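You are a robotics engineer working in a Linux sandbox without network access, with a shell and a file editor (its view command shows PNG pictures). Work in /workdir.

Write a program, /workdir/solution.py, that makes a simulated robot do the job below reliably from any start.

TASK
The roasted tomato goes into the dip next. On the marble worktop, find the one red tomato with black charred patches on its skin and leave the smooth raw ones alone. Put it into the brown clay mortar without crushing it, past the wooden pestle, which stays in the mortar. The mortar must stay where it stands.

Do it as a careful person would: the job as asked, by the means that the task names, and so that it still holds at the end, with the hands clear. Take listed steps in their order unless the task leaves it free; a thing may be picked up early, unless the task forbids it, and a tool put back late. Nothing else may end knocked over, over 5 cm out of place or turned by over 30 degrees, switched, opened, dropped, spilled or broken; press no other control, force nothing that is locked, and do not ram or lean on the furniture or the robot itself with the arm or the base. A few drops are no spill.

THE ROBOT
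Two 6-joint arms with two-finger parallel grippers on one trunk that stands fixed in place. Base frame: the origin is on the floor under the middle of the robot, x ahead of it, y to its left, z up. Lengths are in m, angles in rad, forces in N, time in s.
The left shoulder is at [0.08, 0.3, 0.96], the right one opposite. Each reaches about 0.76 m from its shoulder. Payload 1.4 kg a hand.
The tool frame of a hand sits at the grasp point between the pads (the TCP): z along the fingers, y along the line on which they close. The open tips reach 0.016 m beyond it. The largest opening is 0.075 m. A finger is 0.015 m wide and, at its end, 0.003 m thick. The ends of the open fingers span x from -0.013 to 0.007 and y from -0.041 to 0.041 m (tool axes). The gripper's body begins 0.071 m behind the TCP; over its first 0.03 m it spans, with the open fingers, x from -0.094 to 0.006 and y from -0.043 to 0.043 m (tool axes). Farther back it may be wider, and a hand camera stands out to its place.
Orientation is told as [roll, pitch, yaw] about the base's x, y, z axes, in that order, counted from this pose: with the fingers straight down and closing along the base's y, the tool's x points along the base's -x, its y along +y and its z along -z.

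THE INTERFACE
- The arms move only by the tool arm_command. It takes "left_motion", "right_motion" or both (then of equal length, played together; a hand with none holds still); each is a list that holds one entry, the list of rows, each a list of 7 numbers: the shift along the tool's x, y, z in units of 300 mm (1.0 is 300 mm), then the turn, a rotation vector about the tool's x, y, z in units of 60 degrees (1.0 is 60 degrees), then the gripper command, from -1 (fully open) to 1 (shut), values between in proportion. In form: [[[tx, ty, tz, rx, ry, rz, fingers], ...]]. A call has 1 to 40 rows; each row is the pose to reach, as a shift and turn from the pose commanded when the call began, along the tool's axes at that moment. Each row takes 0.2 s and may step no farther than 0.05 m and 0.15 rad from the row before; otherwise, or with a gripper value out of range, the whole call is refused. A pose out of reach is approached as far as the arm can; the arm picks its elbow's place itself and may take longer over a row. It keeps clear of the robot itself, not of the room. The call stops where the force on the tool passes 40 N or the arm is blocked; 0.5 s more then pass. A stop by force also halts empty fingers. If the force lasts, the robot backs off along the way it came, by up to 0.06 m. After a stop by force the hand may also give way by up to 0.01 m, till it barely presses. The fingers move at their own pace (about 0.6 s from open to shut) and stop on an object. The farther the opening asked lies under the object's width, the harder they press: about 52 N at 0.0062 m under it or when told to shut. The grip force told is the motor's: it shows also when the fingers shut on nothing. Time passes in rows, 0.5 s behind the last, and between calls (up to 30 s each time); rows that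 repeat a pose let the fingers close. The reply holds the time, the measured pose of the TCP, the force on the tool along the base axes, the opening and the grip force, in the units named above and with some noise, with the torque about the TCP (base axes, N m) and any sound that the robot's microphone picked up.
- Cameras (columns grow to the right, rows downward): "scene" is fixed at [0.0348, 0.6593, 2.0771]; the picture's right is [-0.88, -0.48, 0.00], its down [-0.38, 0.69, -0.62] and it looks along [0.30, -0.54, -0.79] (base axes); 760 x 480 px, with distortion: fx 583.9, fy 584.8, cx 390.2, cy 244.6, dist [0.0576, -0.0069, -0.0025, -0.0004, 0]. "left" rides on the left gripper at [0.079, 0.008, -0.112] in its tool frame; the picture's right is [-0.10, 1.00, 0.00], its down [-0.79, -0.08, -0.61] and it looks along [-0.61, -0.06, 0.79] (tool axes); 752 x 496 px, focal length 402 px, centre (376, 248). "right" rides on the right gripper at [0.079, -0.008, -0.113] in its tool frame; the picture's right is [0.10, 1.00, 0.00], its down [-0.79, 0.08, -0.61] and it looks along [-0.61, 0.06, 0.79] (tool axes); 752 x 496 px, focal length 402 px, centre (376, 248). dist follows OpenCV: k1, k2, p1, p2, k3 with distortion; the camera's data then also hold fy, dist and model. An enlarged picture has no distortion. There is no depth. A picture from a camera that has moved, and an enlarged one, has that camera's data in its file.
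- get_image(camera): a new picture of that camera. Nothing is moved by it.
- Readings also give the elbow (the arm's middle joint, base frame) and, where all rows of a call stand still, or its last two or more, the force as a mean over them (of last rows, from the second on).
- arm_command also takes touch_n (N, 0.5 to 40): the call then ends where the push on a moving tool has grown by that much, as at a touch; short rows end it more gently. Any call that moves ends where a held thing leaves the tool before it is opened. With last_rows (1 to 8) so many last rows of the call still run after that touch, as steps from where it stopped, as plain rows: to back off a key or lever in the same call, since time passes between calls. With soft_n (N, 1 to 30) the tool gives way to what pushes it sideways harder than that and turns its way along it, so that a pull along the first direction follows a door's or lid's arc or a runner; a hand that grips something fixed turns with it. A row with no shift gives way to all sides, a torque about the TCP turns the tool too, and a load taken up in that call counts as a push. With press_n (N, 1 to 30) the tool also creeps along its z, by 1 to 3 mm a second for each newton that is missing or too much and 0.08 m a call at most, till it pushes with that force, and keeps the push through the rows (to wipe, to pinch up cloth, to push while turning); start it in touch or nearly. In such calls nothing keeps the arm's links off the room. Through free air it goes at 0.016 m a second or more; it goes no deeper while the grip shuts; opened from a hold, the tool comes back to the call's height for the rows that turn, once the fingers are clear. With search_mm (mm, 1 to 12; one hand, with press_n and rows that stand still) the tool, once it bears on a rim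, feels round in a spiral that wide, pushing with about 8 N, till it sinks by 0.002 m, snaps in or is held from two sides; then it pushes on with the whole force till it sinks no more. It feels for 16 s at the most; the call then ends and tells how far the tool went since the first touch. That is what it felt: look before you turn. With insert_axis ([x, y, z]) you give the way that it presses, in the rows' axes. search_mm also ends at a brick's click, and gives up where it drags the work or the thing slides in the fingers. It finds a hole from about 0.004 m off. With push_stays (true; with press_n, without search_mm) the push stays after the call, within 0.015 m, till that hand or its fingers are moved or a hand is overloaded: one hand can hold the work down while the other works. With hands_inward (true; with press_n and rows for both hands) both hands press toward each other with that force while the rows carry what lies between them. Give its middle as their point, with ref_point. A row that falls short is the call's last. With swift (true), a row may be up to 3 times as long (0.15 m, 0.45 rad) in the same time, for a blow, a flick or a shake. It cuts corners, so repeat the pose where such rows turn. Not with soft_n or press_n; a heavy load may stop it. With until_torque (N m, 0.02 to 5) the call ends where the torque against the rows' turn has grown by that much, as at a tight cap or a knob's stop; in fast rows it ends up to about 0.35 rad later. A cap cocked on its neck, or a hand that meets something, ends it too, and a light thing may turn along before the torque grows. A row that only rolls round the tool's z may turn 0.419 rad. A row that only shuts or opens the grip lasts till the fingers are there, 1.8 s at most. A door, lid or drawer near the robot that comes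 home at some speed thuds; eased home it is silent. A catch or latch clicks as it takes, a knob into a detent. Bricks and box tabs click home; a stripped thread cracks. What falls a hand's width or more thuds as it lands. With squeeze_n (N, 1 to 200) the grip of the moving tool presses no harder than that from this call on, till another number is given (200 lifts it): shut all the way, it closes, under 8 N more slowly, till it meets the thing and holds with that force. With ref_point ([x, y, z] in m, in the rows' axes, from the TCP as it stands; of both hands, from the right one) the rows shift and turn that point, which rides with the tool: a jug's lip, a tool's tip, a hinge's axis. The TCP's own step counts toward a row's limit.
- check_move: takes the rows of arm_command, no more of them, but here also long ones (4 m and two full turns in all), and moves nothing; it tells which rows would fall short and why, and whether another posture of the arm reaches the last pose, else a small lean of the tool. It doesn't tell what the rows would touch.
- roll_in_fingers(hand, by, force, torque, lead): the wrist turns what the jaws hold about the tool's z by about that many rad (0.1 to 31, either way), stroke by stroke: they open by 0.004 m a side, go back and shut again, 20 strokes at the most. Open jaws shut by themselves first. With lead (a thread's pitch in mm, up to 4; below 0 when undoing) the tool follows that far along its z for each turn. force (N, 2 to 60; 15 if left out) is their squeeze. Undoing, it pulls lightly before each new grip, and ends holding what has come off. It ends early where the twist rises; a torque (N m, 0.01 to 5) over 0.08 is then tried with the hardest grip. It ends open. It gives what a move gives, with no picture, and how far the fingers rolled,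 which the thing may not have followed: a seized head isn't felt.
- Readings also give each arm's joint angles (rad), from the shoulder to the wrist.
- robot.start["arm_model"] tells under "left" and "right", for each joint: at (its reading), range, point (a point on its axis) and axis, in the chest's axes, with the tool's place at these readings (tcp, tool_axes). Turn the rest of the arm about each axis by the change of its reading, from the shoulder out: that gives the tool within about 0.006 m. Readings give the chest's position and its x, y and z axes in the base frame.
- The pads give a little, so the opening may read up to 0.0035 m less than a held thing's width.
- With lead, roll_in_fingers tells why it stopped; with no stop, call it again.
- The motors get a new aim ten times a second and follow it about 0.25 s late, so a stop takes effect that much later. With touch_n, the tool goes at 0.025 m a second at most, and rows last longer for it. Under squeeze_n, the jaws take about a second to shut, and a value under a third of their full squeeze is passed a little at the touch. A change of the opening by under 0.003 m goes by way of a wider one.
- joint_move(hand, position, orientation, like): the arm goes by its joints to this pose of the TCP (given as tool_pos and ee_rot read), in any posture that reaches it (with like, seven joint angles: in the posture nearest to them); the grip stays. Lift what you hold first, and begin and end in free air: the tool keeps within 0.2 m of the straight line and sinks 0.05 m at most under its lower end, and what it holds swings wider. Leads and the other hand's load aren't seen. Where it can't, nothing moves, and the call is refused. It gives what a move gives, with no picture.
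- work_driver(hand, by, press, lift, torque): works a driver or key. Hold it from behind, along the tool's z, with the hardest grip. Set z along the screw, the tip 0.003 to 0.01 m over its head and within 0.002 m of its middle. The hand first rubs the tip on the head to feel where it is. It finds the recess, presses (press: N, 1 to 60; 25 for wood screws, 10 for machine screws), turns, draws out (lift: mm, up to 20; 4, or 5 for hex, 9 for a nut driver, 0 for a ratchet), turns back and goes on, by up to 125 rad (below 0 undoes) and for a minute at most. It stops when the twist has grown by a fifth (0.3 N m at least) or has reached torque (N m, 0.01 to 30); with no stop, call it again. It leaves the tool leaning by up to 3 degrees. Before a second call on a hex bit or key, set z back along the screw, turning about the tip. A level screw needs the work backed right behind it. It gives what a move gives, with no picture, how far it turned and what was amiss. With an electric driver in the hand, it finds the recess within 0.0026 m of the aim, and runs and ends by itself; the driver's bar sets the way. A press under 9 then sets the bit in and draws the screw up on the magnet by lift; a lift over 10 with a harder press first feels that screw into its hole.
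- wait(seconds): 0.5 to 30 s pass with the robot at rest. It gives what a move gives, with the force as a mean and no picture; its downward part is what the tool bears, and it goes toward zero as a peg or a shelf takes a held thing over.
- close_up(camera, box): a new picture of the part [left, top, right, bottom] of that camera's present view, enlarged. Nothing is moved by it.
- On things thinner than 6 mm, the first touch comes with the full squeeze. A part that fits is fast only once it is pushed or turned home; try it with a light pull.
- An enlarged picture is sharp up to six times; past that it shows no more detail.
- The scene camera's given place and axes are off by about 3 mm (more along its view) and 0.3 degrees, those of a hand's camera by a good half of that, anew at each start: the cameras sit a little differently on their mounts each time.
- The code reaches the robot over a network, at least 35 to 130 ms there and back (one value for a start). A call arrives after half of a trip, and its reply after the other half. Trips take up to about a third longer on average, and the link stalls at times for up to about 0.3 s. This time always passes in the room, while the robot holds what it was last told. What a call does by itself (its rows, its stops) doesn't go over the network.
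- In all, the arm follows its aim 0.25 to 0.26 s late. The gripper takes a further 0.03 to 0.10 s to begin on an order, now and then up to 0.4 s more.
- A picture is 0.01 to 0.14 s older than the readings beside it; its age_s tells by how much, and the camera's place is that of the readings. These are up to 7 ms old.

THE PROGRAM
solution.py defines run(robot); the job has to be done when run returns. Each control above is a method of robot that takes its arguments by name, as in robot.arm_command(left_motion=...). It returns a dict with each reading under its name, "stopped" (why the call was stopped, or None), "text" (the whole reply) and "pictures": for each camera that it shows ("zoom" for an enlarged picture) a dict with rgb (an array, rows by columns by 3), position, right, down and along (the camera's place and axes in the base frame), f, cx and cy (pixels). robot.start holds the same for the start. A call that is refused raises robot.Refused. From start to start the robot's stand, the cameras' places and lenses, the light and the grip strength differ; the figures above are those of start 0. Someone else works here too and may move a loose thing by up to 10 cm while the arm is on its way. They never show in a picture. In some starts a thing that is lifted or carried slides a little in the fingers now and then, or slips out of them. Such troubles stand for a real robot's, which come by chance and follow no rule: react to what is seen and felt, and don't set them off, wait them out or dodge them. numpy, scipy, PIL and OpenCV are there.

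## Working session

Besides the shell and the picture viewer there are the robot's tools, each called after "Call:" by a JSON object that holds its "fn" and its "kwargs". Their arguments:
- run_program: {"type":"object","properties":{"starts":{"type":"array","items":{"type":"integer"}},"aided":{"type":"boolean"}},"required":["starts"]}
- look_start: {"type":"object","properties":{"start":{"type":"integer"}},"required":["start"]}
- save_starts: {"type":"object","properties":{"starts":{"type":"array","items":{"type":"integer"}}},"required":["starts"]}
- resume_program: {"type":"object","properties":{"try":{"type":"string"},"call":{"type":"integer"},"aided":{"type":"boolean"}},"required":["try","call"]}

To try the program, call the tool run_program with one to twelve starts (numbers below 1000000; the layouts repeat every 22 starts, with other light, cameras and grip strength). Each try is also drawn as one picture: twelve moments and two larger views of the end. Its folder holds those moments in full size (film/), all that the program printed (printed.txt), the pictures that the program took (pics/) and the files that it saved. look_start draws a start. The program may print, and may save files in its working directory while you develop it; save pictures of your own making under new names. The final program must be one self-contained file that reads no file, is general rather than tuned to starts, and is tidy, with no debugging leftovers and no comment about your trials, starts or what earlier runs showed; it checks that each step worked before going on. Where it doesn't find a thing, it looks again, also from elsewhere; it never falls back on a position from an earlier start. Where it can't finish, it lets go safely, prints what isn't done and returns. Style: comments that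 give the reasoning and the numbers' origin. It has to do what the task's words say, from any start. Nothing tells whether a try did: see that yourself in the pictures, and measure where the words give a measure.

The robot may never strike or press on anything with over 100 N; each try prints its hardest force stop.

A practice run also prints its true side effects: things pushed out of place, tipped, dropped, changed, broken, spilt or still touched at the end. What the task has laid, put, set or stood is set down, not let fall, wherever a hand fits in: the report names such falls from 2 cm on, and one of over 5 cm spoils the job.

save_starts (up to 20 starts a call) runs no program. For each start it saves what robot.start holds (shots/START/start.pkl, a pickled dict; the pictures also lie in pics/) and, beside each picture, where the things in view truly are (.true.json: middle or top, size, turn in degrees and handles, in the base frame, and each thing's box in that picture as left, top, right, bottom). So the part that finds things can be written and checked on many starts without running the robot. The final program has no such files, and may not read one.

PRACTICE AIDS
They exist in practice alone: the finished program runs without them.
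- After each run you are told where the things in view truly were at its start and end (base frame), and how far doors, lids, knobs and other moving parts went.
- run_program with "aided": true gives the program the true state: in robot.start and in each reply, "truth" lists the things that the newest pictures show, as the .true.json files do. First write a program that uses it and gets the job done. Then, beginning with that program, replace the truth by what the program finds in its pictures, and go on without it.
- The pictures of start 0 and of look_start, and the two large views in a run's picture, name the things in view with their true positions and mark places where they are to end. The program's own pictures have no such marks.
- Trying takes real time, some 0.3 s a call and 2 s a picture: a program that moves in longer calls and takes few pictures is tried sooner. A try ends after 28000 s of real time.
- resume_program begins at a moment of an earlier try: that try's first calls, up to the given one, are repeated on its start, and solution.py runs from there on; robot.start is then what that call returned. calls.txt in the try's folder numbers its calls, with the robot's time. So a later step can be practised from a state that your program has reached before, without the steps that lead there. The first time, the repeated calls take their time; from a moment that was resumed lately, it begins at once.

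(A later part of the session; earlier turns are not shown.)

```bash
cd /workdir; mkdir -p dev view; cat > dev/summ.py <<'E'
import json,pickle,numpy as np,os,sys
for s in sorted(int(x) for x in os.listdir('shots')):
    t=json.load(open(f'shots/{s}/pics/000_scene.true.json'))['things']
    d=pickle.load(open(f'shots/{s}/start.pkl','rb'))
    p=d['pictures']['scene']
    print(s,'cam',p['position'],p['along'],p['f'],p['rgb'].shape,d['left_tool_pos'],d['chest position'])
    for o in t:
        if 'size' in o: print('    ',o['name'],o['centre'],o['size'],o['yaw'],o['tilt'],o['foot_top_z'])
E
python3 dev/summ.py; python3 -c "
import cv2,scipy,numpy,PIL;print(cv2.__version__,scipy.__version__,numpy.__version__)
import importlib
for m in ['sklearn','torch','matplotlib','mujoco']:
    print(m, importlib.util.find_spec(m))"
python3 - <<'E'
from PIL import Image,ImageDraw
for k in range(0,24,6):
    im=Image.new('RGB',(760*2,480*3))
    for i in range(6):
        a=Image.open(f'/workdir/shots/{k+i}/pics/000_scene.png').convert('RGB'); ImageDraw.Draw(a).text((5,5),str(k+i),fill=(255,0,0))
        im.paste(a,(760*(i%2),480*(i//2)))
    im.save(f'/workdir/view/sheet{k}.png')
E
```

```text
0 cam [0.0348 0.6593 2.0771] [ 0.2966 -0.5426 -0.7859] 583.9 (480, 760, 3) [0.3061, 0.3006, 0.8854] [-0.0, 0.0001, 0.9599]
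     roasted tomato [0.55, 0.059, 0.925] [0.058, 0.048, 0.038] -90.0 0 [0.906, 0.945]
     clay mortar [0.57, -0.2, 0.981] [0.212, 0.212, 0.162] -90.0 0 [0.9, 1.062]
     side plate [0.55, 0.06, 0.91] [0.2, 0.197, 0.02] -90.0 0 [0.9, 0.92]
     wooden pestle [0.629, -0.173, 1.058] [0.054, 0.054, 0.299] -168.0 28 [0.913, 1.203]
1 cam [ 0.1624 -0.8714  2.0744] [ 0.2098  0.537  -0.8171] 640.0 (480, 760, 3) [0.3061, 0.3028, 1.0332] [-0.0001, 0.0001, 0.9599]
     roasted tomato [0.5, 0.009, 0.925] [0.058, 0.048, 0.038] -90.0 0 [0.906, 0.945]
     clay mortar [0.52, -0.25, 0.981] [0.212, 0.212, 0.162] -90.0 0 [0.9, 1.062]
     roasted shallot piece [0.473, -0.232, 0.953] [0.024, 0.015, 0.009] -108.0 25 [0.943, 0.962]
     spring onion slice [0.486, -0.236, 0.948] [0.014, 0.013, 0.011] -168.0 68 [0.939, 0.958]
     roasted garlic clove [0.494, -0.24, 0.939] [0.017, 0.011, 0.008] -131.0 12 [0.933, 0.945]
     roasted shallot piece [0.485, -0.217, 0.951] [0.027, 0.017, 0.01] 48.0 17 [0.942, 0.96]
     spring onion slice [0.528, -0.272, 0.938] [0.014, 0.013, 0.009] -105.0 10 [0.931, 0.944]
     roasted shallot piece [0.498, -0.218, 0.944] [0.033, 0.019, 0.012] 56.0 13 [0.934, 0.954]
     roasted shallot piece [0.546, -0.276, 0.935] [0.027, 0.022, 0.011] -5.0 31 [0.922, 0.949]
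     side plate [0.5, 0.01, 0.91] [0.2, 0.197, 0.02] -90.0 0 [0.9, 0.92]
     wooden pestle [0.579, -0.223, 1.058] [0.054, 0.054, 0.299] -168.0 28 [0.913, 1.203]
     kitchen scale [0.72, 0.365, 0.909] [0.17, 0.22, 0.018] -90.0 0 [0.9, 0.918]
     tongs [0.736, 0.235, 0.915] [0.269, 0.045, 0.03] 2.0 0 [0.9, 0.93]
2 cam [0.061  0.4407 1.7877] [ 0.3181 -0.5669 -0.7599] 439.0 (480, 760, 3) [0.3057, 0.2998, 1.0331] [0.0, 0.0002, 0.9599]
     roasted tomato [0.5, 0.059, 0.925] [0.058, 0.048, 0.038] -90.0 0 [0.906, 0.945]
     clay mortar [0.52, -0.2, 0.981] [0.212, 0.212, 0.162] -90.0 0 [0.9, 1.062]
     side plate [0.5, 0.06, 0.91] [0.2, 0.197, 0.02] -90.0 0 [0.9, 0.92]
     tongs [0.736, 0.285, 0.915] [0.269, 0.045, 0.03] 2.0 0 [0.9, 0.93]
     wooden pestle [0.579, -0.173, 1.058] [0.054, 0.054, 0.299] -168.0 28 [0.913, 1.203]
     kitchen scale [0.72, 0.415, 0.909] [0.17, 0.22, 0.018] -90.0 0 [0.9, 0.918]
3 cam [ 0.1251 -0.6101  1.6691] [ 0.4098  0.5705 -0.7118] 497.2 (480, 760, 3) [0.3029, 0.298, 0.8878] [-0.0001, -0.0, 0.9598]
     roasted tomato [0.55, 0.059, 0.925] [0.058, 0.048, 0.038] -90.0 0 [0.906, 0.945]
     clay mortar [0.57, -0.2, 0.981] [0.212, 0.212, 0.162] -90.0 0 [0.9, 1.062]
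     roasted shallot piece [0.548, -0.168, 0.944] [0.033, 0.019, 0.012] 56.0 13 [0.934, 0.954]
     side plate [0.55, 0.06, 0.91] [0.2, 0.197, 0.02] -90.0 0 [0.9, 0.92]
     wooden pestle [0.629, -0.173, 1.058] [0.054, 0.054, 0.299] -168.0 28 [0.913, 1.203]
4 cam [ 0.0026 -0.3892  1.8782] [ 0.3763  0.278  -0.8838] 578.0 (480, 760, 3) [0.3067, 0.3009, 1.0333] [0.0001, 0.0001, 0.9602]
     roasted tomato [0.5, 0.009, 0.925] [0.058, 0.048, 0.038] -90.0 0 [0.906, 0.945]
     clay mortar [0.52, -0.25, 0.981] [0.212, 0.212, 0.162] -90.0 0 [0.9, 1.062]
     spring onion slice [0.501, -0.27, 0.951] [0.014, 0.015, 0.01] 153.0 95 [0.941, 0.96]
     roasted shallot piece [0.505, -0.275, 0.937] [0.031, 0.022, 0.012] -6.0 18 [0.926, 0.947]
     spring onion slice [0.486, -0.236, 0.948] [0.014, 0.013, 0.011] -168.0 68 [0.939, 0.958]
     roasted shallot piece [0.526, -0.283, 0.931] [0.019, 0.013, 0.006] -16.0 16 [0.925, 0.936]
     spring onion slice [0.531, -0.283, 0.937] [0.01, 0.011, 0.005] -93.0 26 [0.932, 0.943]
     roasted shallot piece [0.485, -0.217, 0.951] [0.027, 0.017, 0.01] 48.0 17 [0.942, 0.96]
     spring onion slice [0.528, -0.272, 0.938] [0.014, 0.013, 0.009] -105.0 10 [0.931, 0.944]
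     roasted shallot piece [0.498, -0.218, 0.944] [0.033, 0.019, 0.012] 56.0 13 [0.934, 0.954]
     roasted shallot piece [0.546, -0.276, 0.935] [0.027, 0.022, 0.011] -5.0 31 [0.922, 0.949]
     side plate [0.5, 0.01, 0.91] [0.2, 0.197, 0.02] -90.0 0 [0.9, 0.92]
     wooden pestle [0.579, -0.223, 1.058] [0.054, 0.054, 0.299] -168.0 28 [0.913, 1.203]
     kitchen scale [0.72, 0.365, 0.909] [0.17, 0.22, 0.018] -90.0 0 [0.9, 0.918]
5 cam [-0.1836 -0.7278  2.0289] [ 0.4377  0.466  -0.7689] 640.0 (480, 760, 3) [0.314, 0.298, 1.0335] [-0.0, 0.0001, 0.96]
     roasted tomato [0.5, 0.059, 0.925] [0.058, 0.048, 0.038] -90.0 0 [0.906, 0.945]
     clay mortar [0.52, -0.2, 0.981] [0.212, 0.212, 0.162] -90.0 0 [0.9, 1.062]
     side plate [0.5, 0.06, 0.91] [0.2, 0.197, 0.02] -90.0 0 [0.9, 0.92]
     roasted shallot piece [0.498, -0.168, 0.944] [0.033, 0.019, 0.012] 56.0 13 [0.934, 0.954]
     tongs [0.736, 0.285, 0.915] [0.269, 0.045, 0.03] 2.0 0 [0.9, 0.93]
     kitchen scale [0.72, 0.415, 0.909] [0.17, 0.22, 0.018] -90.0 0 [0.9, 0.918]
     wooden pestle [0.579, -0.173, 1.058] [0.054, 0.054, 0.299] -168.0 28 [0.913, 1.203]
     spoon [0.69, 0.175, 0.909] [0.189, 0.039, 0.018] -2.0 0 [0.9, 0.918]
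6 cam [ 0.1077 -0.3463  1.8609] [ 0.4315  0.3408 -0.8353] 640.0 (480, 760, 3) [0.305, 0.3018, 0.8859] [0.0001, 0.0001, 0.96]
     roasted tomato [0.55, 0.059, 0.925] [0.058, 0.048, 0.038] -90.0 0 [0.906, 0.945]
     clay mortar [0.57, -0.2, 0.981] [0.212, 0.212, 0.162] -90.0 0 [0.9, 1.062]
     roasted shallot piece [0.535, -0.203, 0.937] [0.022, 0.017, 0.009] -31.0 18 [0.93, 0.945]
     roasted shallot piece [0.523, -0.182, 0.953] [0.024, 0.015, 0.009] -108.0 25 [0.943, 0.962]
     spring onion slice [0.54, -0.213, 0.945] [0.012, 0.012, 0.008] -137.0 31 [0.937, 0.953]
     spring onion slice [0.536, -0.186, 0.948] [0.014, 0.013, 0.011] -168.0 68 [0.939, 0.958]
     roasted shallot piece [0.555, -0.225, 0.937] [0.031, 0.022, 0.012] -6.0 18 [0.926, 0.947]
     roasted chilli [0.551, -0.21, 0.932] [0.024, 0.009, 0.007] -61.0 50 [0.921, 0.944]
     spring onion slice [0.551, -0.22, 0.951] [0.014, 0.015, 0.01] 153.0 95 [0.941, 0.96]
     roasted garlic clove [0.544, -0.19, 0.939] [0.017, 0.011, 0.008] -131.0 12 [0.933, 0.945]
     roasted shallot piece [0.563, -0.238, 0.933] [0.018, 0.006, 0.004] -101.0 34 [0.926, 0.94]
     roasted shallot piece [0.535, -0.167, 0.951] [0.027, 0.017, 0.01] 48.0 17 [0.942, 0.96]
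     roasted chilli [0.56, -0.204, 0.927] [0.031, 0.01, 0.007] -7.0 43 [0.919, 0.935]
     roasted shallot piece [0.548, -0.168, 0.944] [0.033, 0.019, 0.012] 56.0 13 [0.934, 0.954]
     roasted shallot piece [0.576, -0.233, 0.931] [0.019, 0.013, 0.006] -16.0 16 [0.925, 0.936]
     spring onion slice [0.581, -0.233, 0.937] [0.01, 0.011, 0.005] -93.0 26 [0.932, 0.943]
7 cam [ 0.0185 -0.4487  1.8594] [ 0.3658  0.3211 -0.8735] 563.8 (480, 760, 3) [0.3057, 0.3023, 1.0317] [0.0001, 0.0001, 0.9601]
     roasted tomato [0.5, 0.009, 0.925] [0.058, 0.048, 0.038] -90.0 0 [0.906, 0.945]
     clay mortar [0.52, -0.25, 0.981] [0.212, 0.212, 0.162] -90.0 0 [0.9, 1.062]
     spring onion slice [0.501, -0.27, 0.951] [0.014, 0.015, 0.01] 153.0 95 [0.941, 0.96]
     roasted shallot piece [0.505, -0.275, 0.937] [0.031, 0.022, 0.012] -6.0 18 [0.926, 0.947]
     spring onion slice [0.486, -0.236, 0.948] [0.014, 0.013, 0.011] -168.0 68 [0.939, 0.958]
     roasted shallot piece [0.526, -0.283, 0.931] [0.019, 0.013, 0.006] -16.0 16 [0.925, 0.936]
     spring onion slice [0.531, -0.283, 0.937] [0.01, 0.011, 0.005] -93.0 26 [0.932, 0.943]
     roasted shallot piece [0.485, -0.217, 0.951] [0.027, 0.017, 0.01] 48.0 17 [0.942, 0.96]
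     spring onion slice [0.528, -0.272, 0.938] [0.014, 0.013, 0.009] -105.0 10 [0.931, 0.944]
     roasted shallot piece [0.498, -0.218, 0.944] [0.033, 0.019, 0.012] 56.0 13 [0.934, 0.954]
     roasted shallot piece [0.546, -0.276, 0.935] [0.027, 0.022, 0.011] -5.0 31 [0.922, 0.949]
     side plate [0.5, 0.01, 0.91] [0.2, 0.197, 0.02] -90.0 0 [0.9, 0.92]
     wooden pestle [0.579, -0.223, 1.058] [0.054, 0.054, 0.299] -168.0 28 [0.913, 1.203]
     kitchen scale [0.72, 0.365, 0.909] [0.17, 0.22, 0.018] -90.0 0 [0.9, 0.918]
8 cam [ 0.1034 -0.4832  1.8824] [ 0.3707  0.449  -0.813 ] 640.0 (480, 760, 3) [0.3052, 0.3026, 1.033] [-0.0, 0.0001, 0.9597]
     roasted tomato [0.5, 0.059, 0.925] [0.058, 0.048, 0.038] -90.0 0 [0.906, 0.945]
     clay mortar [0.52, -0.2, 0.981] [0.212, 0.212, 0.162] -90.0 0 [0.9, 1.062]
     side plate [0.5, 0.06, 0.91] [0.2, 0.197, 0.02] -90.0 0 [0.9, 0.92]
     spring onion slice [0.49, -0.213, 0.945] [0.012, 0.012, 0.008] -137.0 31 [0.937, 0.953]
     spring onion slice [0.501, -0.22, 0.951] [0.014, 0.015, 0.01] 153.0 95 [0.941, 0.96]
     roasted shallot piece [0.505, -0.225, 0.937] [0.031, 0.022, 0.012] -6.0 18 [0.926, 0.947]
     roasted shallot piece [0.485, -0.203, 0.937] [0.022, 0.017, 0.009] -31.0 18 [0.93, 0.945]
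     roasted shallot piece [0.473, -0.182, 0.953] [0.024, 0.015, 0.009] -108.0 25 [0.943, 0.962]
     roasted chilli [0.501, -0.21, 0.932] [0.024, 0.009, 0.007] -61.0 50 [0.921, 0.944]
     spring onion slice [0.486, -0.186, 0.948] [0.014, 0.013, 0.011] -168.0 68 [0.939, 0.958]
     roasted shallot piece [0.526, -0.233, 0.931] [0.019, 0.013, 0.006] -16.0 16 [0.925, 0.936]
     spring onion slice [0.531, -0.233, 0.937] [0.01, 0.011, 0.005] -93.0 26 [0.932, 0.943]
     roasted garlic clove [0.494, -0.19, 0.939] [0.017, 0.011, 0.008] -131.0 12 [0.933, 0.945]
     spring onion slice [0.528, -0.222, 0.938] [0.014, 0.013, 0.009] -105.0 10 [0.931, 0.944]
     roasted shallot piece [0.485, -0.167, 0.951] [0.027, 0.017, 0.01] 48.0 17 [0.942, 0.96]
9 cam [0.1642 0.5414 1.7543] [ 0.2785 -0.6134 -0.7391] 405.9 (480, 760, 3) [0.3058, 0.2982, 0.885] [-0.0001, -0.0001, 0.96]
     roasted tomato [0.55, 0.059, 0.925] [0.058, 0.048, 0.038] -90.0 0 [0.906, 0.945]
     clay mortar [0.57, -0.2, 0.981] [0.212, 0.212, 0.162] -90.0 0 [0.9, 1.062]
     side plate [0.55, 0.06, 0.91] [0.2, 0.197, 0.02] -90.0 0 [0.9, 0.92]
     wooden pestle [0.629, -0.173, 1.058] [0.054, 0.054, 0.299] -168.0 28 [0.913, 1.203]
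10 cam [ 0.0298 -0.9547  1.9581] [ 0.3115  0.6074 -0.7308] 640.0 (480, 760, 3) [0.3079, 0.2998, 1.0329] [-0.0, 0.0, 0.9601]
     roasted tomato [0.5, 0.009, 0.925] [0.058, 0.048, 0.038] -90.0 0 [0.906, 0.945]
     clay mortar [0.52, -0.25, 0.981] [0.212, 0.212, 0.162] -90.0 0 [0.9, 1.062]
     roasted shallot piece [0.485, -0.217, 0.951] [0.027, 0.017, 0.01] 48.0 17 [0.942, 0.96]
     side plate [0.5, 0.01, 0.91] [0.2, 0.197, 0.02] -90.0 0 [0.9, 0.92]
     roasted shallot piece [0.498, -0.218, 0.944] [0.033, 0.019, 0.012] 56.0 13 [0.934, 0.954]
     wooden pestle [0.579, -0.223, 1.058] [0.054, 0.054, 0.299] -168.0 28 [0.913, 1.203]
     kitchen scale [0.72, 0.365, 0.909] [0.17, 0.22, 0.018] -90.0 0 [0.9, 0.918]
     tongs [0.736, 0.235, 0.915] [0.269, 0.045, 0.03] 2.0 0 [0.9, 0.93]
11 cam [-0.0753 -0.6137  1.6642] [ 0.5142  0.5409 -0.6656] 486.1 (480, 760, 3) [0.3061, 0.3006, 1.0325] [0.0, 0.0001, 0.9599]
     roasted tomato [0.5, 0.059, 0.925] [0.058, 0.048, 0.038] -90.0 0 [0.906, 0.945]
     clay mortar [0.52, -0.2, 0.981] [0.212, 0.212, 0.162] -90.0 0 [0.9, 1.062]
     side plate [0.5, 0.06, 0.91] [0.2, 0.197, 0.02] -90.0 0 [0.9, 0.92]
     wooden pestle [0.579, -0.173, 1.058] [0.054, 0.054, 0.299] -168.0 28 [0.913, 1.203]
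     tongs [0.736, 0.285, 0.915] [0.269, 0.045, 0.03] 2.0 0 [0.9, 0.93]
     kitchen scale [0.72, 0.415, 0.909] [0.17, 0.22, 0.018] -90.0 0 [0.9, 0.918]
12 cam [0.3653 0.6452 1.6824] [ 0.0384 -0.8272 -0.5606] 638.6 (480, 760, 3) [0.3055, 0.3021, 1.0328] [0.0001, -0.0002, 0.9598]
     roasted tomato [0.5, 0.009, 0.925] [0.058, 0.048, 0.038] -90.0 0 [0.906, 0.945]
     clay mortar [0.52, -0.25, 0.981] [0.212, 0.212, 0.162] -90.0 0 [0.9, 1.062]
     side plate [0.5, 0.01, 0.91] [0.2, 0.197, 0.02] -90.0 0 [0.9, 0.92]
     wooden pestle [0.579, -0.223, 1.058] [0.054, 0.054, 0.299] -168.0 28 [0.913, 1.203]
     tongs [0.736, 0.235, 0.915] [0.269, 0.045, 0.03] 2.0 0 [0.9, 0.93]
13 cam [-0.0448  0.5452  2.1294] [ 0.3008 -0.4982 -0.8132] 640.0 (480, 760, 3) [0.3064, 0.3018, 1.0333] [-0.0001, 0.0001, 0.9601]
     roasted tomato [0.5, 0.059, 0.925] [0.058, 0.048, 0.038] -90.0 0 [0.906, 0.945]
     clay mortar [0.52, -0.2, 0.981] [0.212, 0.212, 0.162] -90.0 0 [0.9, 1.062]
     side plate [0.5, 0.06, 0.91] [0.2, 0.197, 0.02] -90.0 0 [0.9, 0.92]
     spring onion slice [0.501, -0.22, 0.951] [0.014, 0.015, 0.01] 153.0 95 [0.941, 0.96]
     tongs [0.736, 0.285, 0.915] [0.269, 0.045, 0.03] 2.0 0 [0.9, 0.93]
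     wooden pestle [0.579, -0.173, 1.058] [0.054, 0.054, 0.299] -168.0 28 [0.913, 1.203]
     kitchen scale [0.72, 0.415, 0.909] [0.17, 0.22, 0.018] -90.0 0 [0.9, 0.918]
14 cam [ 0.0915 -0.7563  1.6379] [ 0.3652  0.667  -0.6494] 480.3 (480, 760, 3) [0.3084, 0.3027, 1.0324] [0.0001, 0.0001, 0.9599]
     roasted tomato [0.5, 0.059, 0.925] [0.058, 0.048, 0.038] -90.0 0 [0.906, 0.945]
     clay mortar [0.52, -0.2, 0.981] [0.212, 0.212, 0.162] -90.0 0 [0.9, 1.062]
     side plate [0.5, 0.06, 0.91] [0.2, 0.197, 0.02] -90.0 0 [0.9, 0.92]
     tongs [0.736, 0.285, 0.915] [0.269, 0.045, 0.03] 2.0 0 [0.9, 0.93]
     wooden pestle [0.579, -0.173, 1.058] [0.054, 0.054, 0.299] -168.0 28 [0.913, 1.203]
     kitchen scale [0.72, 0.415, 0.909] [0.17, 0.22, 0.018] -90.0 0 [0.9, 0.918]
15 cam [ 0.0113 -0.6367  1.7249] [ 0.4154  0.5306 -0.7389] 485.5 (480, 760, 3) [0.3059, 0.2999, 1.0335] [-0.0001, -0.0001, 0.9599]
     roasted tomato [0.5, 0.059, 0.925] [0.058, 0.048, 0.038] -90.0 0 [0.906, 0.945]
     clay mortar [0.52, -0.2, 0.981] [0.212, 0.212, 0.162] -90.0 0 [0.9, 1.062]
     side plate [0.5, 0.06, 0.91] [0.2, 0.197, 0.02] -90.0 0 [0.9, 0.92]
     tongs [0.736, 0.285, 0.915] [0.269, 0.045, 0.03] 2.0 0 [0.9, 0.93]
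     wooden pestle [0.579, -0.173, 1.058] [0.054, 0.054, 0.299] -168.0 28 [0.913, 1.203]
     kitchen scale [0.72, 0.415, 0.909] [0.17, 0.22, 0.018] -90.0 0 [0.9, 0.918]
16 cam [ 0.2809 -0.6601  1.8357] [ 0.1902  0.6229 -0.7588] 640.0 (480, 760, 3) [0.3056, 0.2999, 1.0331] [-0.0001, 0.0001, 0.9598]
     roasted tomato [0.5, 0.059, 0.925] [0.058, 0.048, 0.038] -90.0 0 [0.906, 0.945]
     clay mortar [0.52, -0.2, 0.981] [0.212, 0.212, 0.162] -90.0 0 [0.9, 1.062]
     side plate [0.5, 0.06, 0.91] [0.2, 0.197, 0.02] -90.0 0 [0.9, 0.92]
     spring onion slice [0.49, -0.213, 0.945] [0.012, 0.012, 0.008] -137.0 31 [0.937, 0.953]
     spring onion slice [0.478, -0.198, 0.95] [0.012, 0.011, 0.005] -135.0 33 [0.943, 0.956]
     spring onion slice [0.501, -0.22, 0.951] [0.014, 0.015, 0.01] 153.0 95 [0.941, 0.96]
     roasted shallot piece [0.505, -0.225, 0.937] [0.031, 0.022, 0.012] -6.0 18 [0.926, 0.947]
     roasted shallot piece [0.485, -0.203, 0.937] [0.022, 0.017, 0.009] -31.0 18 [0.93, 0.945]
     roasted shallot piece [0.473, -0.182, 0.953] [0.024, 0.015, 0.009] -108.0 25 [0.943, 0.962]
     spring onion slice [0.486, -0.186, 0.948] [0.014, 0.013, 0.011] -168.0 68 [0.939, 0.958]
     roasted garlic clove [0.494, -0.19, 0.939] [0.017, 0.011, 0.008] -131.0 12 [0.933, 0.945]
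     spring onion slice [0.528, -0.222, 0.938] [0.014, 0.013, 0.009] -105.0 10 [0.931, 0.944]
< truncated lines 168-191 >
... 0.048, 0.038] -90.0 0 [0.906, 0.945]
     clay mortar [0.52, -0.2, 0.981] [0.212, 0.212, 0.162] -90.0 0 [0.9, 1.062]
     side plate [0.5, 0.06, 0.91] [0.2, 0.197, 0.02] -90.0 0 [0.9, 0.92]
     roasted shallot piece [0.473, -0.182, 0.953] [0.024, 0.015, 0.009] -108.0 25 [0.943, 0.962]
     spring onion slice [0.486, -0.186, 0.948] [0.014, 0.013, 0.011] -168.0 68 [0.939, 0.958]
     roasted garlic clove [0.494, -0.19, 0.939] [0.017, 0.011, 0.008] -131.0 12 [0.933, 0.945]
     roasted shallot piece [0.485, -0.167, 0.951] [0.027, 0.017, 0.01] 48.0 17 [0.942, 0.96]
     roasted shallot piece [0.498, -0.168, 0.944] [0.033, 0.019, 0.012] 56.0 13 [0.934, 0.954]
     wooden pestle [0.579, -0.173, 1.058] [0.054, 0.054, 0.299] -168.0 28 [0.913, 1.203]
     tongs [0.736, 0.285, 0.915] [0.269, 0.045, 0.03] 2.0 0 [0.9, 0.93]
     kitchen scale [0.72, 0.415, 0.909] [0.17, 0.22, 0.018] -90.0 0 [0.9, 0.918]
20 cam [0.0276 0.4665 1.7432] [ 0.3572 -0.6017 -0.7144] 442.9 (480, 760, 3) [0.3066, 0.3003, 1.0331] [-0.0001, -0.0001, 0.9603]
     roasted tomato [0.5, 0.059, 0.925] [0.058, 0.048, 0.038] -90.0 0 [0.906, 0.945]
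     clay mortar [0.52, -0.2, 0.981] [0.212, 0.212, 0.162] -90.0 0 [0.9, 1.062]
     side plate [0.5, 0.06, 0.91] [0.2, 0.197, 0.02] -90.0 0 [0.9, 0.92]
     wooden pestle [0.579, -0.173, 1.058] [0.054, 0.054, 0.299] -168.0 28 [0.913, 1.203]
     tongs [0.736, 0.285, 0.915] [0.269, 0.045, 0.03] 2.0 0 [0.9, 0.93]
     kitchen scale [0.72, 0.415, 0.909] [0.17, 0.22, 0.018] -90.0 0 [0.9, 0.918]
21 cam [-0.0077 -0.5699  1.7793] [ 0.4114  0.4561 -0.7892] 494.0 (480, 760, 3) [0.3127, 0.3015, 1.0325] [-0.0002, -0.0001, 0.9602]
     roasted tomato [0.5, 0.059, 0.925] [0.058, 0.048, 0.038] -90.0 0 [0.906, 0.945]
     clay mortar [0.52, -0.2, 0.981] [0.212, 0.212, 0.162] -90.0 0 [0.9, 1.062]
     side plate [0.5, 0.06, 0.91] [0.2, 0.197, 0.02] -90.0 0 [0.9, 0.92]
     roasted shallot piece [0.546, -0.226, 0.935] [0.027, 0.022, 0.011] -5.0 31 [0.922, 0.949]
     roasted shallot piece [0.498, -0.168, 0.944] [0.033, 0.019, 0.012] 56.0 13 [0.934, 0.954]
     tongs [0.736, 0.285, 0.915] [0.269, 0.045, 0.03] 2.0 0 [0.9, 0.93]
     kitchen scale [0.72, 0.415, 0.909] [0.17, 0.22, 0.018] -90.0 0 [0.9, 0.918]
     spoon [0.69, 0.175, 0.909] [0.189, 0.039, 0.018] -2.0 0 [0.9, 0.918]
     wooden pestle [0.579, -0.173, 1.058] [0.054, 0.054, 0.299] -168.0 28 [0.913, 1.203]
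22 cam [ 0.1739 -0.561   1.7499] [ 0.3378  0.4977 -0.7989] 554.4 (480, 760, 3) [0.3056, 0.302, 0.8848] [0.0001, -0.0001, 0.9599]
     roasted tomato [0.55, 0.059, 0.925] [0.058, 0.048, 0.038] -90.0 0 [0.906, 0.945]
     clay mortar [0.57, -0.2, 0.981] [0.212, 0.212, 0.162] -90.0 0 [0.9, 1.062]
     spring onion slice [0.536, -0.186, 0.948] [0.014, 0.013, 0.011] -168.0 68 [0.939, 0.958]
     roasted shallot piece [0.535, -0.167, 0.951] [0.027, 0.017, 0.01] 48.0 17 [0.942, 0.96]
     roasted shallot piece [0.548, -0.168, 0.944] [0.033, 0.019, 0.012] 56.0 13 [0.934, 0.954]
     spring onion slice [0.578, -0.222, 0.938] [0.014, 0.013, 0.009] -105.0 10 [0.931, 0.944]
     roasted shallot piece [0.596, -0.226, 0.935] [0.027, 0.022, 0.011] -5.0 31 [0.922, 0.949]
     side plate [0.55, 0.06, 0.91] [0.2, 0.197, 0.02] -90.0 0 [0.9, 0.92]
     wooden pestle [0.629, -0.173, 1.058] [0.054, 0.054, 0.299] -168.0 28 [0.913, 1.203]
23 cam [-0.0137 -0.4936  1.8096] [ 0.4965  0.4448 -0.7454] 640.0 (480, 760, 3) [0.3063, 0.2988, 1.0334] [0.0001, -0.0001, 0.9602]
     roasted tomato [0.5, 0.009, 0.925] [0.058, 0.048, 0.038] -90.0 0 [0.906, 0.945]
     clay mortar [0.52, -0.25, 0.981] [0.212, 0.212, 0.162] -90.0 0 [0.9, 1.062]
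     roasted shallot piece [0.485, -0.217, 0.951] [0.027, 0.017, 0.01] 48.0 17 [0.942, 0.96]
     spring onion slice [0.528, -0.272, 0.938] [0.014, 0.013, 0.009] -105.0 10 [0.931, 0.944]
     roasted garlic clove [0.53, -0.267, 0.928] [0.019, 0.013, 0.01] 43.0 19 [0.921, 0.936]
     roasted shallot piece [0.498, -0.218, 0.944] [0.033, 0.019, 0.012] 56.0 13 [0.934, 0.954]
     roasted shallot piece [0.546, -0.276, 0.935] [0.027, 0.022, 0.011] -5.0 31 [0.922, 0.949]
     side plate [0.5, 0.01, 0.91] [0.2, 0.197, 0.02] -90.0 0 [0.9, 0.92]
     wooden pestle [0.579, -0.223, 1.058] [0.054, 0.054, 0.299] -168.0 28 [0.913, 1.203]
     kitchen scale [0.72, 0.365, 0.909] [0.17, 0.22, 0.018] -90.0 0 [0.9, 0.918]
     tongs [0.736, 0.235, 0.915] [0.269, 0.045, 0.03] 2.0 0 [0.9, 0.93]
24 cam [-0.0533 -0.5682  1.7365] [ 0.4686  0.4784 -0.7426] 491.5 (480, 760, 3) [0.3055, 0.3026, 1.0332] [0.0, 0.0, 0.9599]
     roasted tomato [0.5, 0.059, 0.925] [0.058, 0.048, 0.038] -90.0 0 [0.906, 0.945]
     clay mortar [0.52, -0.2, 0.981] [0.212, 0.212, 0.162] -90.0 0 [0.9, 1.062]
     side plate [0.5, 0.06, 0.91] [0.2, 0.197, 0.02] -90.0 0 [0.9, 0.92]
     tongs [0.736, 0.285, 0.915] [0.269, 0.045, 0.03] 2.0 0 [0.9, 0.93]
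     wooden pestle [0.579, -0.173, 1.058] [0.054, 0.054, 0.299] -168.0 28 [0.913, 1.203]
     kitchen scale [0.72, 0.415, 0.909] [0.17, 0.22, 0.018] -90.0 0 [0.9, 0.918]
25 cam [-0.0191 -0.4992  1.6658] [ 0.541   0.4768 -0.6928] 487.8 (480, 760, 3) [0.303, 0.3026, 0.8883] [0.0, -0.0, 0.96]
     roasted tomato [0.55, 0.059, 0.925] [0.058, 0.048, 0.038] -90.0 0 [0.906, 0.945]
     clay mortar [0.57, -0.2, 0.981] [0.212, 0.212, 0.162] -90.0 0 [0.9, 1.062]
     side plate [0.55, 0.06, 0.91] [0.2, 0.197, 0.02] -90.0 0 [0.9, 0.92]
     wooden pestle [0.629, -0.173, 1.058] [0.054, 0.054, 0.299] -168.0 28 [0.913, 1.203]
26 cam [-0.028  -0.5537  1.7593] [ 0.4499  0.4418 -0.7762] 522.5 (480, 760, 3) [0.3067, 0.3023, 1.0329] [-0.0001, -0.0002, 0.9601]
     roasted tomato [0.5, 0.009, 0.925] [0.058, 0.048, 0.038] -90.0 0 [0.906, 0.945]
     clay mortar [0.52, -0.25, 0.981] [0.212, 0.212, 0.162] -90.0 0 [0.9, 1.062]
     roasted shallot piece [0.498, -0.218, 0.944] [0.033, 0.019, 0.012] 56.0 13 [0.934, 0.954]
     roasted shallot piece [0.546, -0.276, 0.935] [0.027, 0.022, 0.011] -5.0 31 [0.922, 0.949]
     side plate [0.5, 0.01, 0.91] [0.2, 0.197, 0.02] -90.0 0 [0.9, 0.92]
     wooden pestle [0.579, -0.223, 1.058] [0.054, 0.054, 0.299] -168.0 28 [0.913, 1.203]
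     kitchen scale [0.72, 0.365, 0.909] [0.17, 0.22, 0.018] -90.0 0 [0.9, 0.918]
     tongs [0.736, 0.235, 0.915] [0.269, 0.045, 0.03] 2.0 0 [0.9, 0.93]
27 cam [-0.0345 -0.5514  1.7647] [ 0.4445  0.4531 -0.7727] 496.5 (480, 760, 3) [0.3141, 0.3031, 1.0329] [-0.0001, -0.0, 0.9601]
     roasted tomato [0.5, 0.059, 0.925] [0.058, 0.048, 0.038] -90.0 0 [0.906, 0.945]
     clay mortar [0.52, -0.2, 0.981] [0.212, 0.212, 0.162] -90.0 0 [0.9, 1.062]
     side plate [0.5, 0.06, 0.91] [0.2, 0.197, 0.02] -90.0 0 [0.9, 0.92]
     roasted shallot piece [0.546, -0.226, 0.935] [0.027, 0.022, 0.011] -5.0 31 [0.922, 0.949]
     roasted shallot piece [0.498, -0.168, 0.944] [0.033, 0.019, 0.012] 56.0 13 [0.934, 0.954]
     tongs [0.736, 0.285, 0.915] [0.269, 0.045, 0.03] 2.0 0 [0.9, 0.93]
     kitchen scale [0.72, 0.415, 0.909] [0.17, 0.22, 0.018] -90.0 0 [0.9, 0.918]
     wooden pestle [0.579, -0.173, 1.058] [0.054, 0.054, 0.299] -168.0 28 [0.913, 1.203]
     spoon [0.69, 0.175, 0.909] [0.189, 0.039, 0.018] -2.0 0 [0.9, 0.918]
28 cam [0.0862 0.5421 1.7126] [ 0.359  -0.6167 -0.7006] 403.0 (480, 760, 3) [0.3045, 0.3019, 0.8851] [0.0001, -0.0002, 0.9601]
     roasted tomato [0.55, 0.059, 0.925] [0.058, 0.048, 0.038] -90.0 0 [0.906, 0.945]
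     clay mortar [0.57, -0.2, 0.981] [0.212, 0.212, 0.162] -90.0 0 [0.9, 1.062]
     side plate [0.55, 0.06, 0.91] [0.2, 0.197, 0.02] -90.0 0 [0.9, 0.92]
     wooden pestle [0.629, -0.173, 1.058] [0.054, 0.054, 0.299] -168.0 28 [0.913, 1.203]
29 cam [1.0366 0.3706 1.6409] [-0.7013 -0.4701 -0.5359] 640.0 (480, 760, 3) [0.3057, 0.2998, 1.032] [0.0001, 0.0001, 0.9601]
     roasted tomato [0.5, 0.009, 0.925] [0.058, 0.048, 0.038] -90.0 0 [0.906, 0.945]
     clay mortar [0.52, -0.25, 0.981] [0.212, 0.212, 0.162] -90.0 0 [0.9, 1.062]
     side plate [0.5, 0.01, 0.91] [0.2, 0.197, 0.02] -90.0 0 [0.9, 0.92]
     wooden pestle [0.579, -0.223, 1.058] [0.054, 0.054, 0.299] -168.0 28 [0.913, 1.203]
     tongs [0.736, 0.235, 0.915] [0.269, 0.045, 0.03] 2.0 0 [0.9, 0.93]
30 cam [ 0.0829 -1.0248  1.8791] [ 0.2776  0.6969 -0.6613] 640.0 (480, 760, 3) [0.3054, 0.3, 1.0326] [0.0001, -0.0, 0.96]
     roasted tomato [0.5, 0.059, 0.925] [0.058, 0.048, 0.038] -90.0 0 [0.906, 0.945]
     clay mortar [0.52, -0.2, 0.981] [0.212, 0.212, 0.162] -90.0 0 [0.9, 1.062]
     side plate [0.5, 0.06, 0.91] [0.2, 0.197, 0.02] -90.0 0 [0.9, 0.92]
     wooden pestle [0.579, -0.173, 1.058] [0.054, 0.054, 0.299] -168.0 28 [0.913, 1.203]
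     tongs [0.736, 0.285, 0.915] [0.269, 0.045, 0.03] 2.0 0 [0.9, 0.93]
     kitchen scale [0.72, 0.415, 0.909] [0.17, 0.22, 0.018] -90.0 0 [0.9, 0.918]
31 cam [-0.2002 -0.6016  1.9711] [ 0.5174  0.4244 -0.7431] 640.0 (480, 760, 3) [0.3058, 0.303, 0.8853] [-0.0001, -0.0001, 0.96]
     roasted tomato [0.55, 0.059, 0.925] [0.058, 0.048, 0.038] -90.0 0 [0.906, 0.945]
     clay mortar [0.57, -0.2, 0.981] [0.212, 0.212, 0.162] -90.0 0 [0.9, 1.062]
     side plate [0.55, 0.06, 0.91] [0.2, 0.197, 0.02] -90.0 0 [0.9, 0.92]
     wooden pestle [0.629, -0.173, 1.058] [0.054, 0.054, 0.299] -168.0 28 [0.913, 1.203]
32 cam [0.4605 0.6185 1.7123] [-0.0628 -0.7991 -0.5979] 638.0 (480, 760, 3) [0.308, 0.3003, 1.0331] [0.0002, -0.0002, 0.9602]
     roasted tomato [0.5, 0.009, 0.925] [0.058, 0.048, 0.038] -90.0 0 [0.906, 0.945]
     clay mortar [0.52, -0.25, 0.981] [0.212, 0.212, 0.162] -90.0 0 [0.9, 1.062]
     side plate [0.5, 0.01, 0.91] [0.2, 0.197, 0.02] -90.0 0 [0.9, 0.92]
     wooden pestle [0.579, -0.223, 1.058] [0.054, 0.054, 0.299] -168.0 28 [0.913, 1.203]
     tongs [0.736, 0.235, 0.915] [0.269, 0.045, 0.03] 2.0 0 [0.9, 0.93]
33 cam [0.053  0.5388 2.1738] [ 0.2266 -0.4771 -0.8492] 640.0 (480, 760, 3) [0.3061, 0.3021, 1.0327] [0.0002, -0.0001, 0.96]
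     roasted tomato [0.5, 0.059, 0.925] [0.058, 0.048, 0.038] -90.0 0 [0.906, 0.945]
     clay mortar [0.52, -0.2, 0.981] [0.212, 0.212, 0.162] -90.0 0 [0.9, 1.062]
     side plate [0.5, 0.06, 0.91] [0.2, 0.197, 0.02] -90.0 0 [0.9, 0.92]
     roasted shallot piece [0.49, -0.234, 0.939] [0.029, 0.011, 0.007] -49.0 53 [0.929, 0.949]
     spring onion slice [0.501, -0.22, 0.951] [0.014, 0.015, 0.01] 153.0 95 [0.941, 0.96]
     roasted shallot piece [0.505, -0.225, 0.937] [0.031, 0.022, 0.012] -6.0 18 [0.926, 0.947]
     wooden pestle [0.579, -0.173, 1.058] [0.054, 0.054, 0.299] -168.0 28 [0.913, 1.203]
     tongs [0.736, 0.285, 0.915] [0.269, 0.045, 0.03] 2.0 0 [0.9, 0.93]
     kitchen scale [0.72, 0.415, 0.909] [0.17, 0.22, 0.018] -90.0 0 [0.9, 0.918]
34 cam [-0.1136 -0.5003  1.7263] [ 0.6106  0.467  -0.6396] 640.0 (480, 760, 3) [0.3056, 0.298, 1.0329] [0.0001, 0.0001, 0.9601]
     roasted tomato [0.5, 0.009, 0.925] [0.058, 0.048, 0.038] -90.0 0 [0.906, 0.945]
     clay mortar [0.52, -0.25, 0.981] [0.212, 0.212, 0.162] -90.0 0 [0.9, 1.062]
     roasted shallot piece [0.546, -0.276, 0.935] [0.027, 0.022, 0.011] -5.0 31 [0.922, 0.949]
     side plate [0.5, 0.01, 0.91] [0.2, 0.197, 0.02] -90.0 0 [0.9, 0.92]
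     wooden pestle [0.579, -0.223, 1.058] [0.054, 0.054, 0.299] -168.0 28 [0.913, 1.203]
     kitchen scale [0.72, 0.365, 0.909] [0.17, 0.22, 0.018] -90.0 0 [0.9, 0.918]
     tongs [0.736, 0.235, 0.915] [0.269, 0.045, 0.03] 2.0 0 [0.9, 0.93]
35 cam [-0.0121 -0.6272  1.7131] [ 0.4401  0.5306 -0.7244] 485.9 (480, 760, 3) [0.3061, 0.3025, 1.0336] [0.0001, 0.0, 0.9599]
     roasted tomato [0.5, 0.059, 0.925] [0.058, 0.048, 0.038] -90.0 0 [0.906, 0.945]
     clay mortar [0.52, -0.2, 0.981] [0.212, 0.212, 0.162] -90.0 0 [0.9, 1.062]
     side plate [0.5, 0.06, 0.91] [0.2, 0.197, 0.02] -90.0 0 [0.9, 0.92]
     tongs [0.736, 0.285, 0.915] [0.269, 0.045, 0.03] 2.0 0 [0.9, 0.93]
     wooden pestle [0.579, -0.173, 1.058] [0.054, 0.054, 0.299] -168.0 28 [0.913, 1.203]
     kitchen scale [0.72, 0.415, 0.909] [0.17, 0.22, 0.018] -90.0 0 [0.9, 0.918]
36 cam [0.117  0.3733 1.8626] [ 0.3031 -0.5709 -0.763 ] 640.0 (480, 760, 3) [0.3087, 0.2976, 1.0329] [-0.0, 0.0, 0.96]
     roasted tomato [0.5, 0.059, 0.925] [0.058, 0.048, 0.038] -90.0 0 [0.906, 0.945]
     clay mortar [0.52, -0.2, 0.981] [0.212, 0.212, 0.162] -90.0 0 [0.9, 1.062]
     side plate [0.5, 0.06, 0.91] [0.2, 0.197, 0.02] -90.0 0 [0.9, 0.92]
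     roasted shallot piece [0.49, -0.234, 0.939] [0.029, 0.011, 0.007] -49.0 53 [0.929, 0.949]
     spring onion slice [0.501, -0.22, 0.951] [0.014, 0.015, 0.01] 153.0 95 [0.941, 0.96]
     roasted shallot piece [0.505, -0.225, 0.937] [0.031, 0.022, 0.012] -6.0 18 [0.926, 0.947]
     tongs [0.736, 0.285, 0.915] [0.269, 0.045, 0.03] 2.0 0 [0.9, 0.93]
     wooden pestle [0.579, -0.173, 1.058] [0.054, 0.054, 0.299] -168.0 28 [0.913, 1.203]
     kitchen scale [0.72, 0.415, 0.909] [0.17, 0.22, 0.018] -90.0 0 [0.9, 0.918]
     spoon [0.69, 0.175, 0.909] [0.189, 0.039, 0.018] -2.0 0 [0.9, 0.918]
37 cam [-0.0145 -0.6559  1.6878] [ 0.4487  0.5598 -0.6966] 481.0 (480, 760, 3) [0.3059, 0.2999, 1.0332] [-0.0001, 0.0001, 0.9601]
     roasted tomato [0.5, 0.059, 0.925] [0.058, 0.048, 0.038] -90.0 0 [0.906, 0.945]
     clay mortar [0.52, -0.2, 0.981] [0.212, 0.212, 0.162] -90.0 0 [0.9, 1.062]
     side plate [0.5, 0.06, 0.91] [0.2, 0.197, 0.02] -90.0 0 [0.9, 0.92]
     tongs [0.736, 0.285, 0.915] [0.269, 0.045, 0.03] 2.0 0 [0.9, 0.93]
     wooden pestle [0.579, -0.173, 1.058] [0.054, 0.054, 0.299] -168.0 28 [0.913, 1.203]
     kitchen scale [0.72, 0.415, 0.909] [0.17, 0.22, 0.018] -90.0 0 [0.9, 0.918]
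38 cam [-0.0408  0.6698  1.6832] [ 0.3567 -0.6755 -0.6453] 405.9 (480, 760, 3) [0.2365, 0.4628, 1.0345] [-0.0, 0.0001, 0.9599]
     roasted tomato [0.5, 0.059, 0.925] [0.058, 0.048, 0.038] -90.0 0 [0.906, 0.945]
     clay mortar [0.52, -0.2, 0.981] [0.212, 0.212, 0.162] -90.0 0 [0.9, 1.062]
39 cam [-0.0453 -0.7992  2.0627] [ 0.3369  0.4982 -0.7989] 640.0 (480, 760, 3) [0.3029, 0.3002, 1.0324] [0.0001, -0.0, 0.9602]
     roasted tomato [0.5, 0.059, 0.925] [0.058, 0.048, 0.038] -90.0 0 [0.906, 0.945]
     clay mortar [0.52, -0.2, 0.981] [0.212, 0.212, 0.162] -90.0 0 [0.9, 1.062]
     side plate [0.5, 0.06, 0.91] [0.2, 0.197, 0.02] -90.0 0 [0.9, 0.92]
     roasted shallot piece [0.485, -0.167, 0.951] [0.027, 0.017, 0.01] 48.0 17 [0.942, 0.96]
     roasted shallot piece [0.498, -0.168, 0.944] [0.033, 0.019, 0.012] 56.0 13 [0.934, 0.954]
     tongs [0.736, 0.285, 0.915] [0.269, 0.045, 0.03] 2.0 0 [0.9, 0.93]
     wooden pestle [0.579, -0.173, 1.058] [0.054, 0.054, 0.299] -168.0 28 [0.913, 1.203]
     kitchen scale [0.72, 0.415, 0.909] [0.17, 0.22, 0.018] -90.0 0 [0.9, 0.918]
4.12.0 1.16.1 2.3.5
sklearn None
torch None
matplotlib None
```

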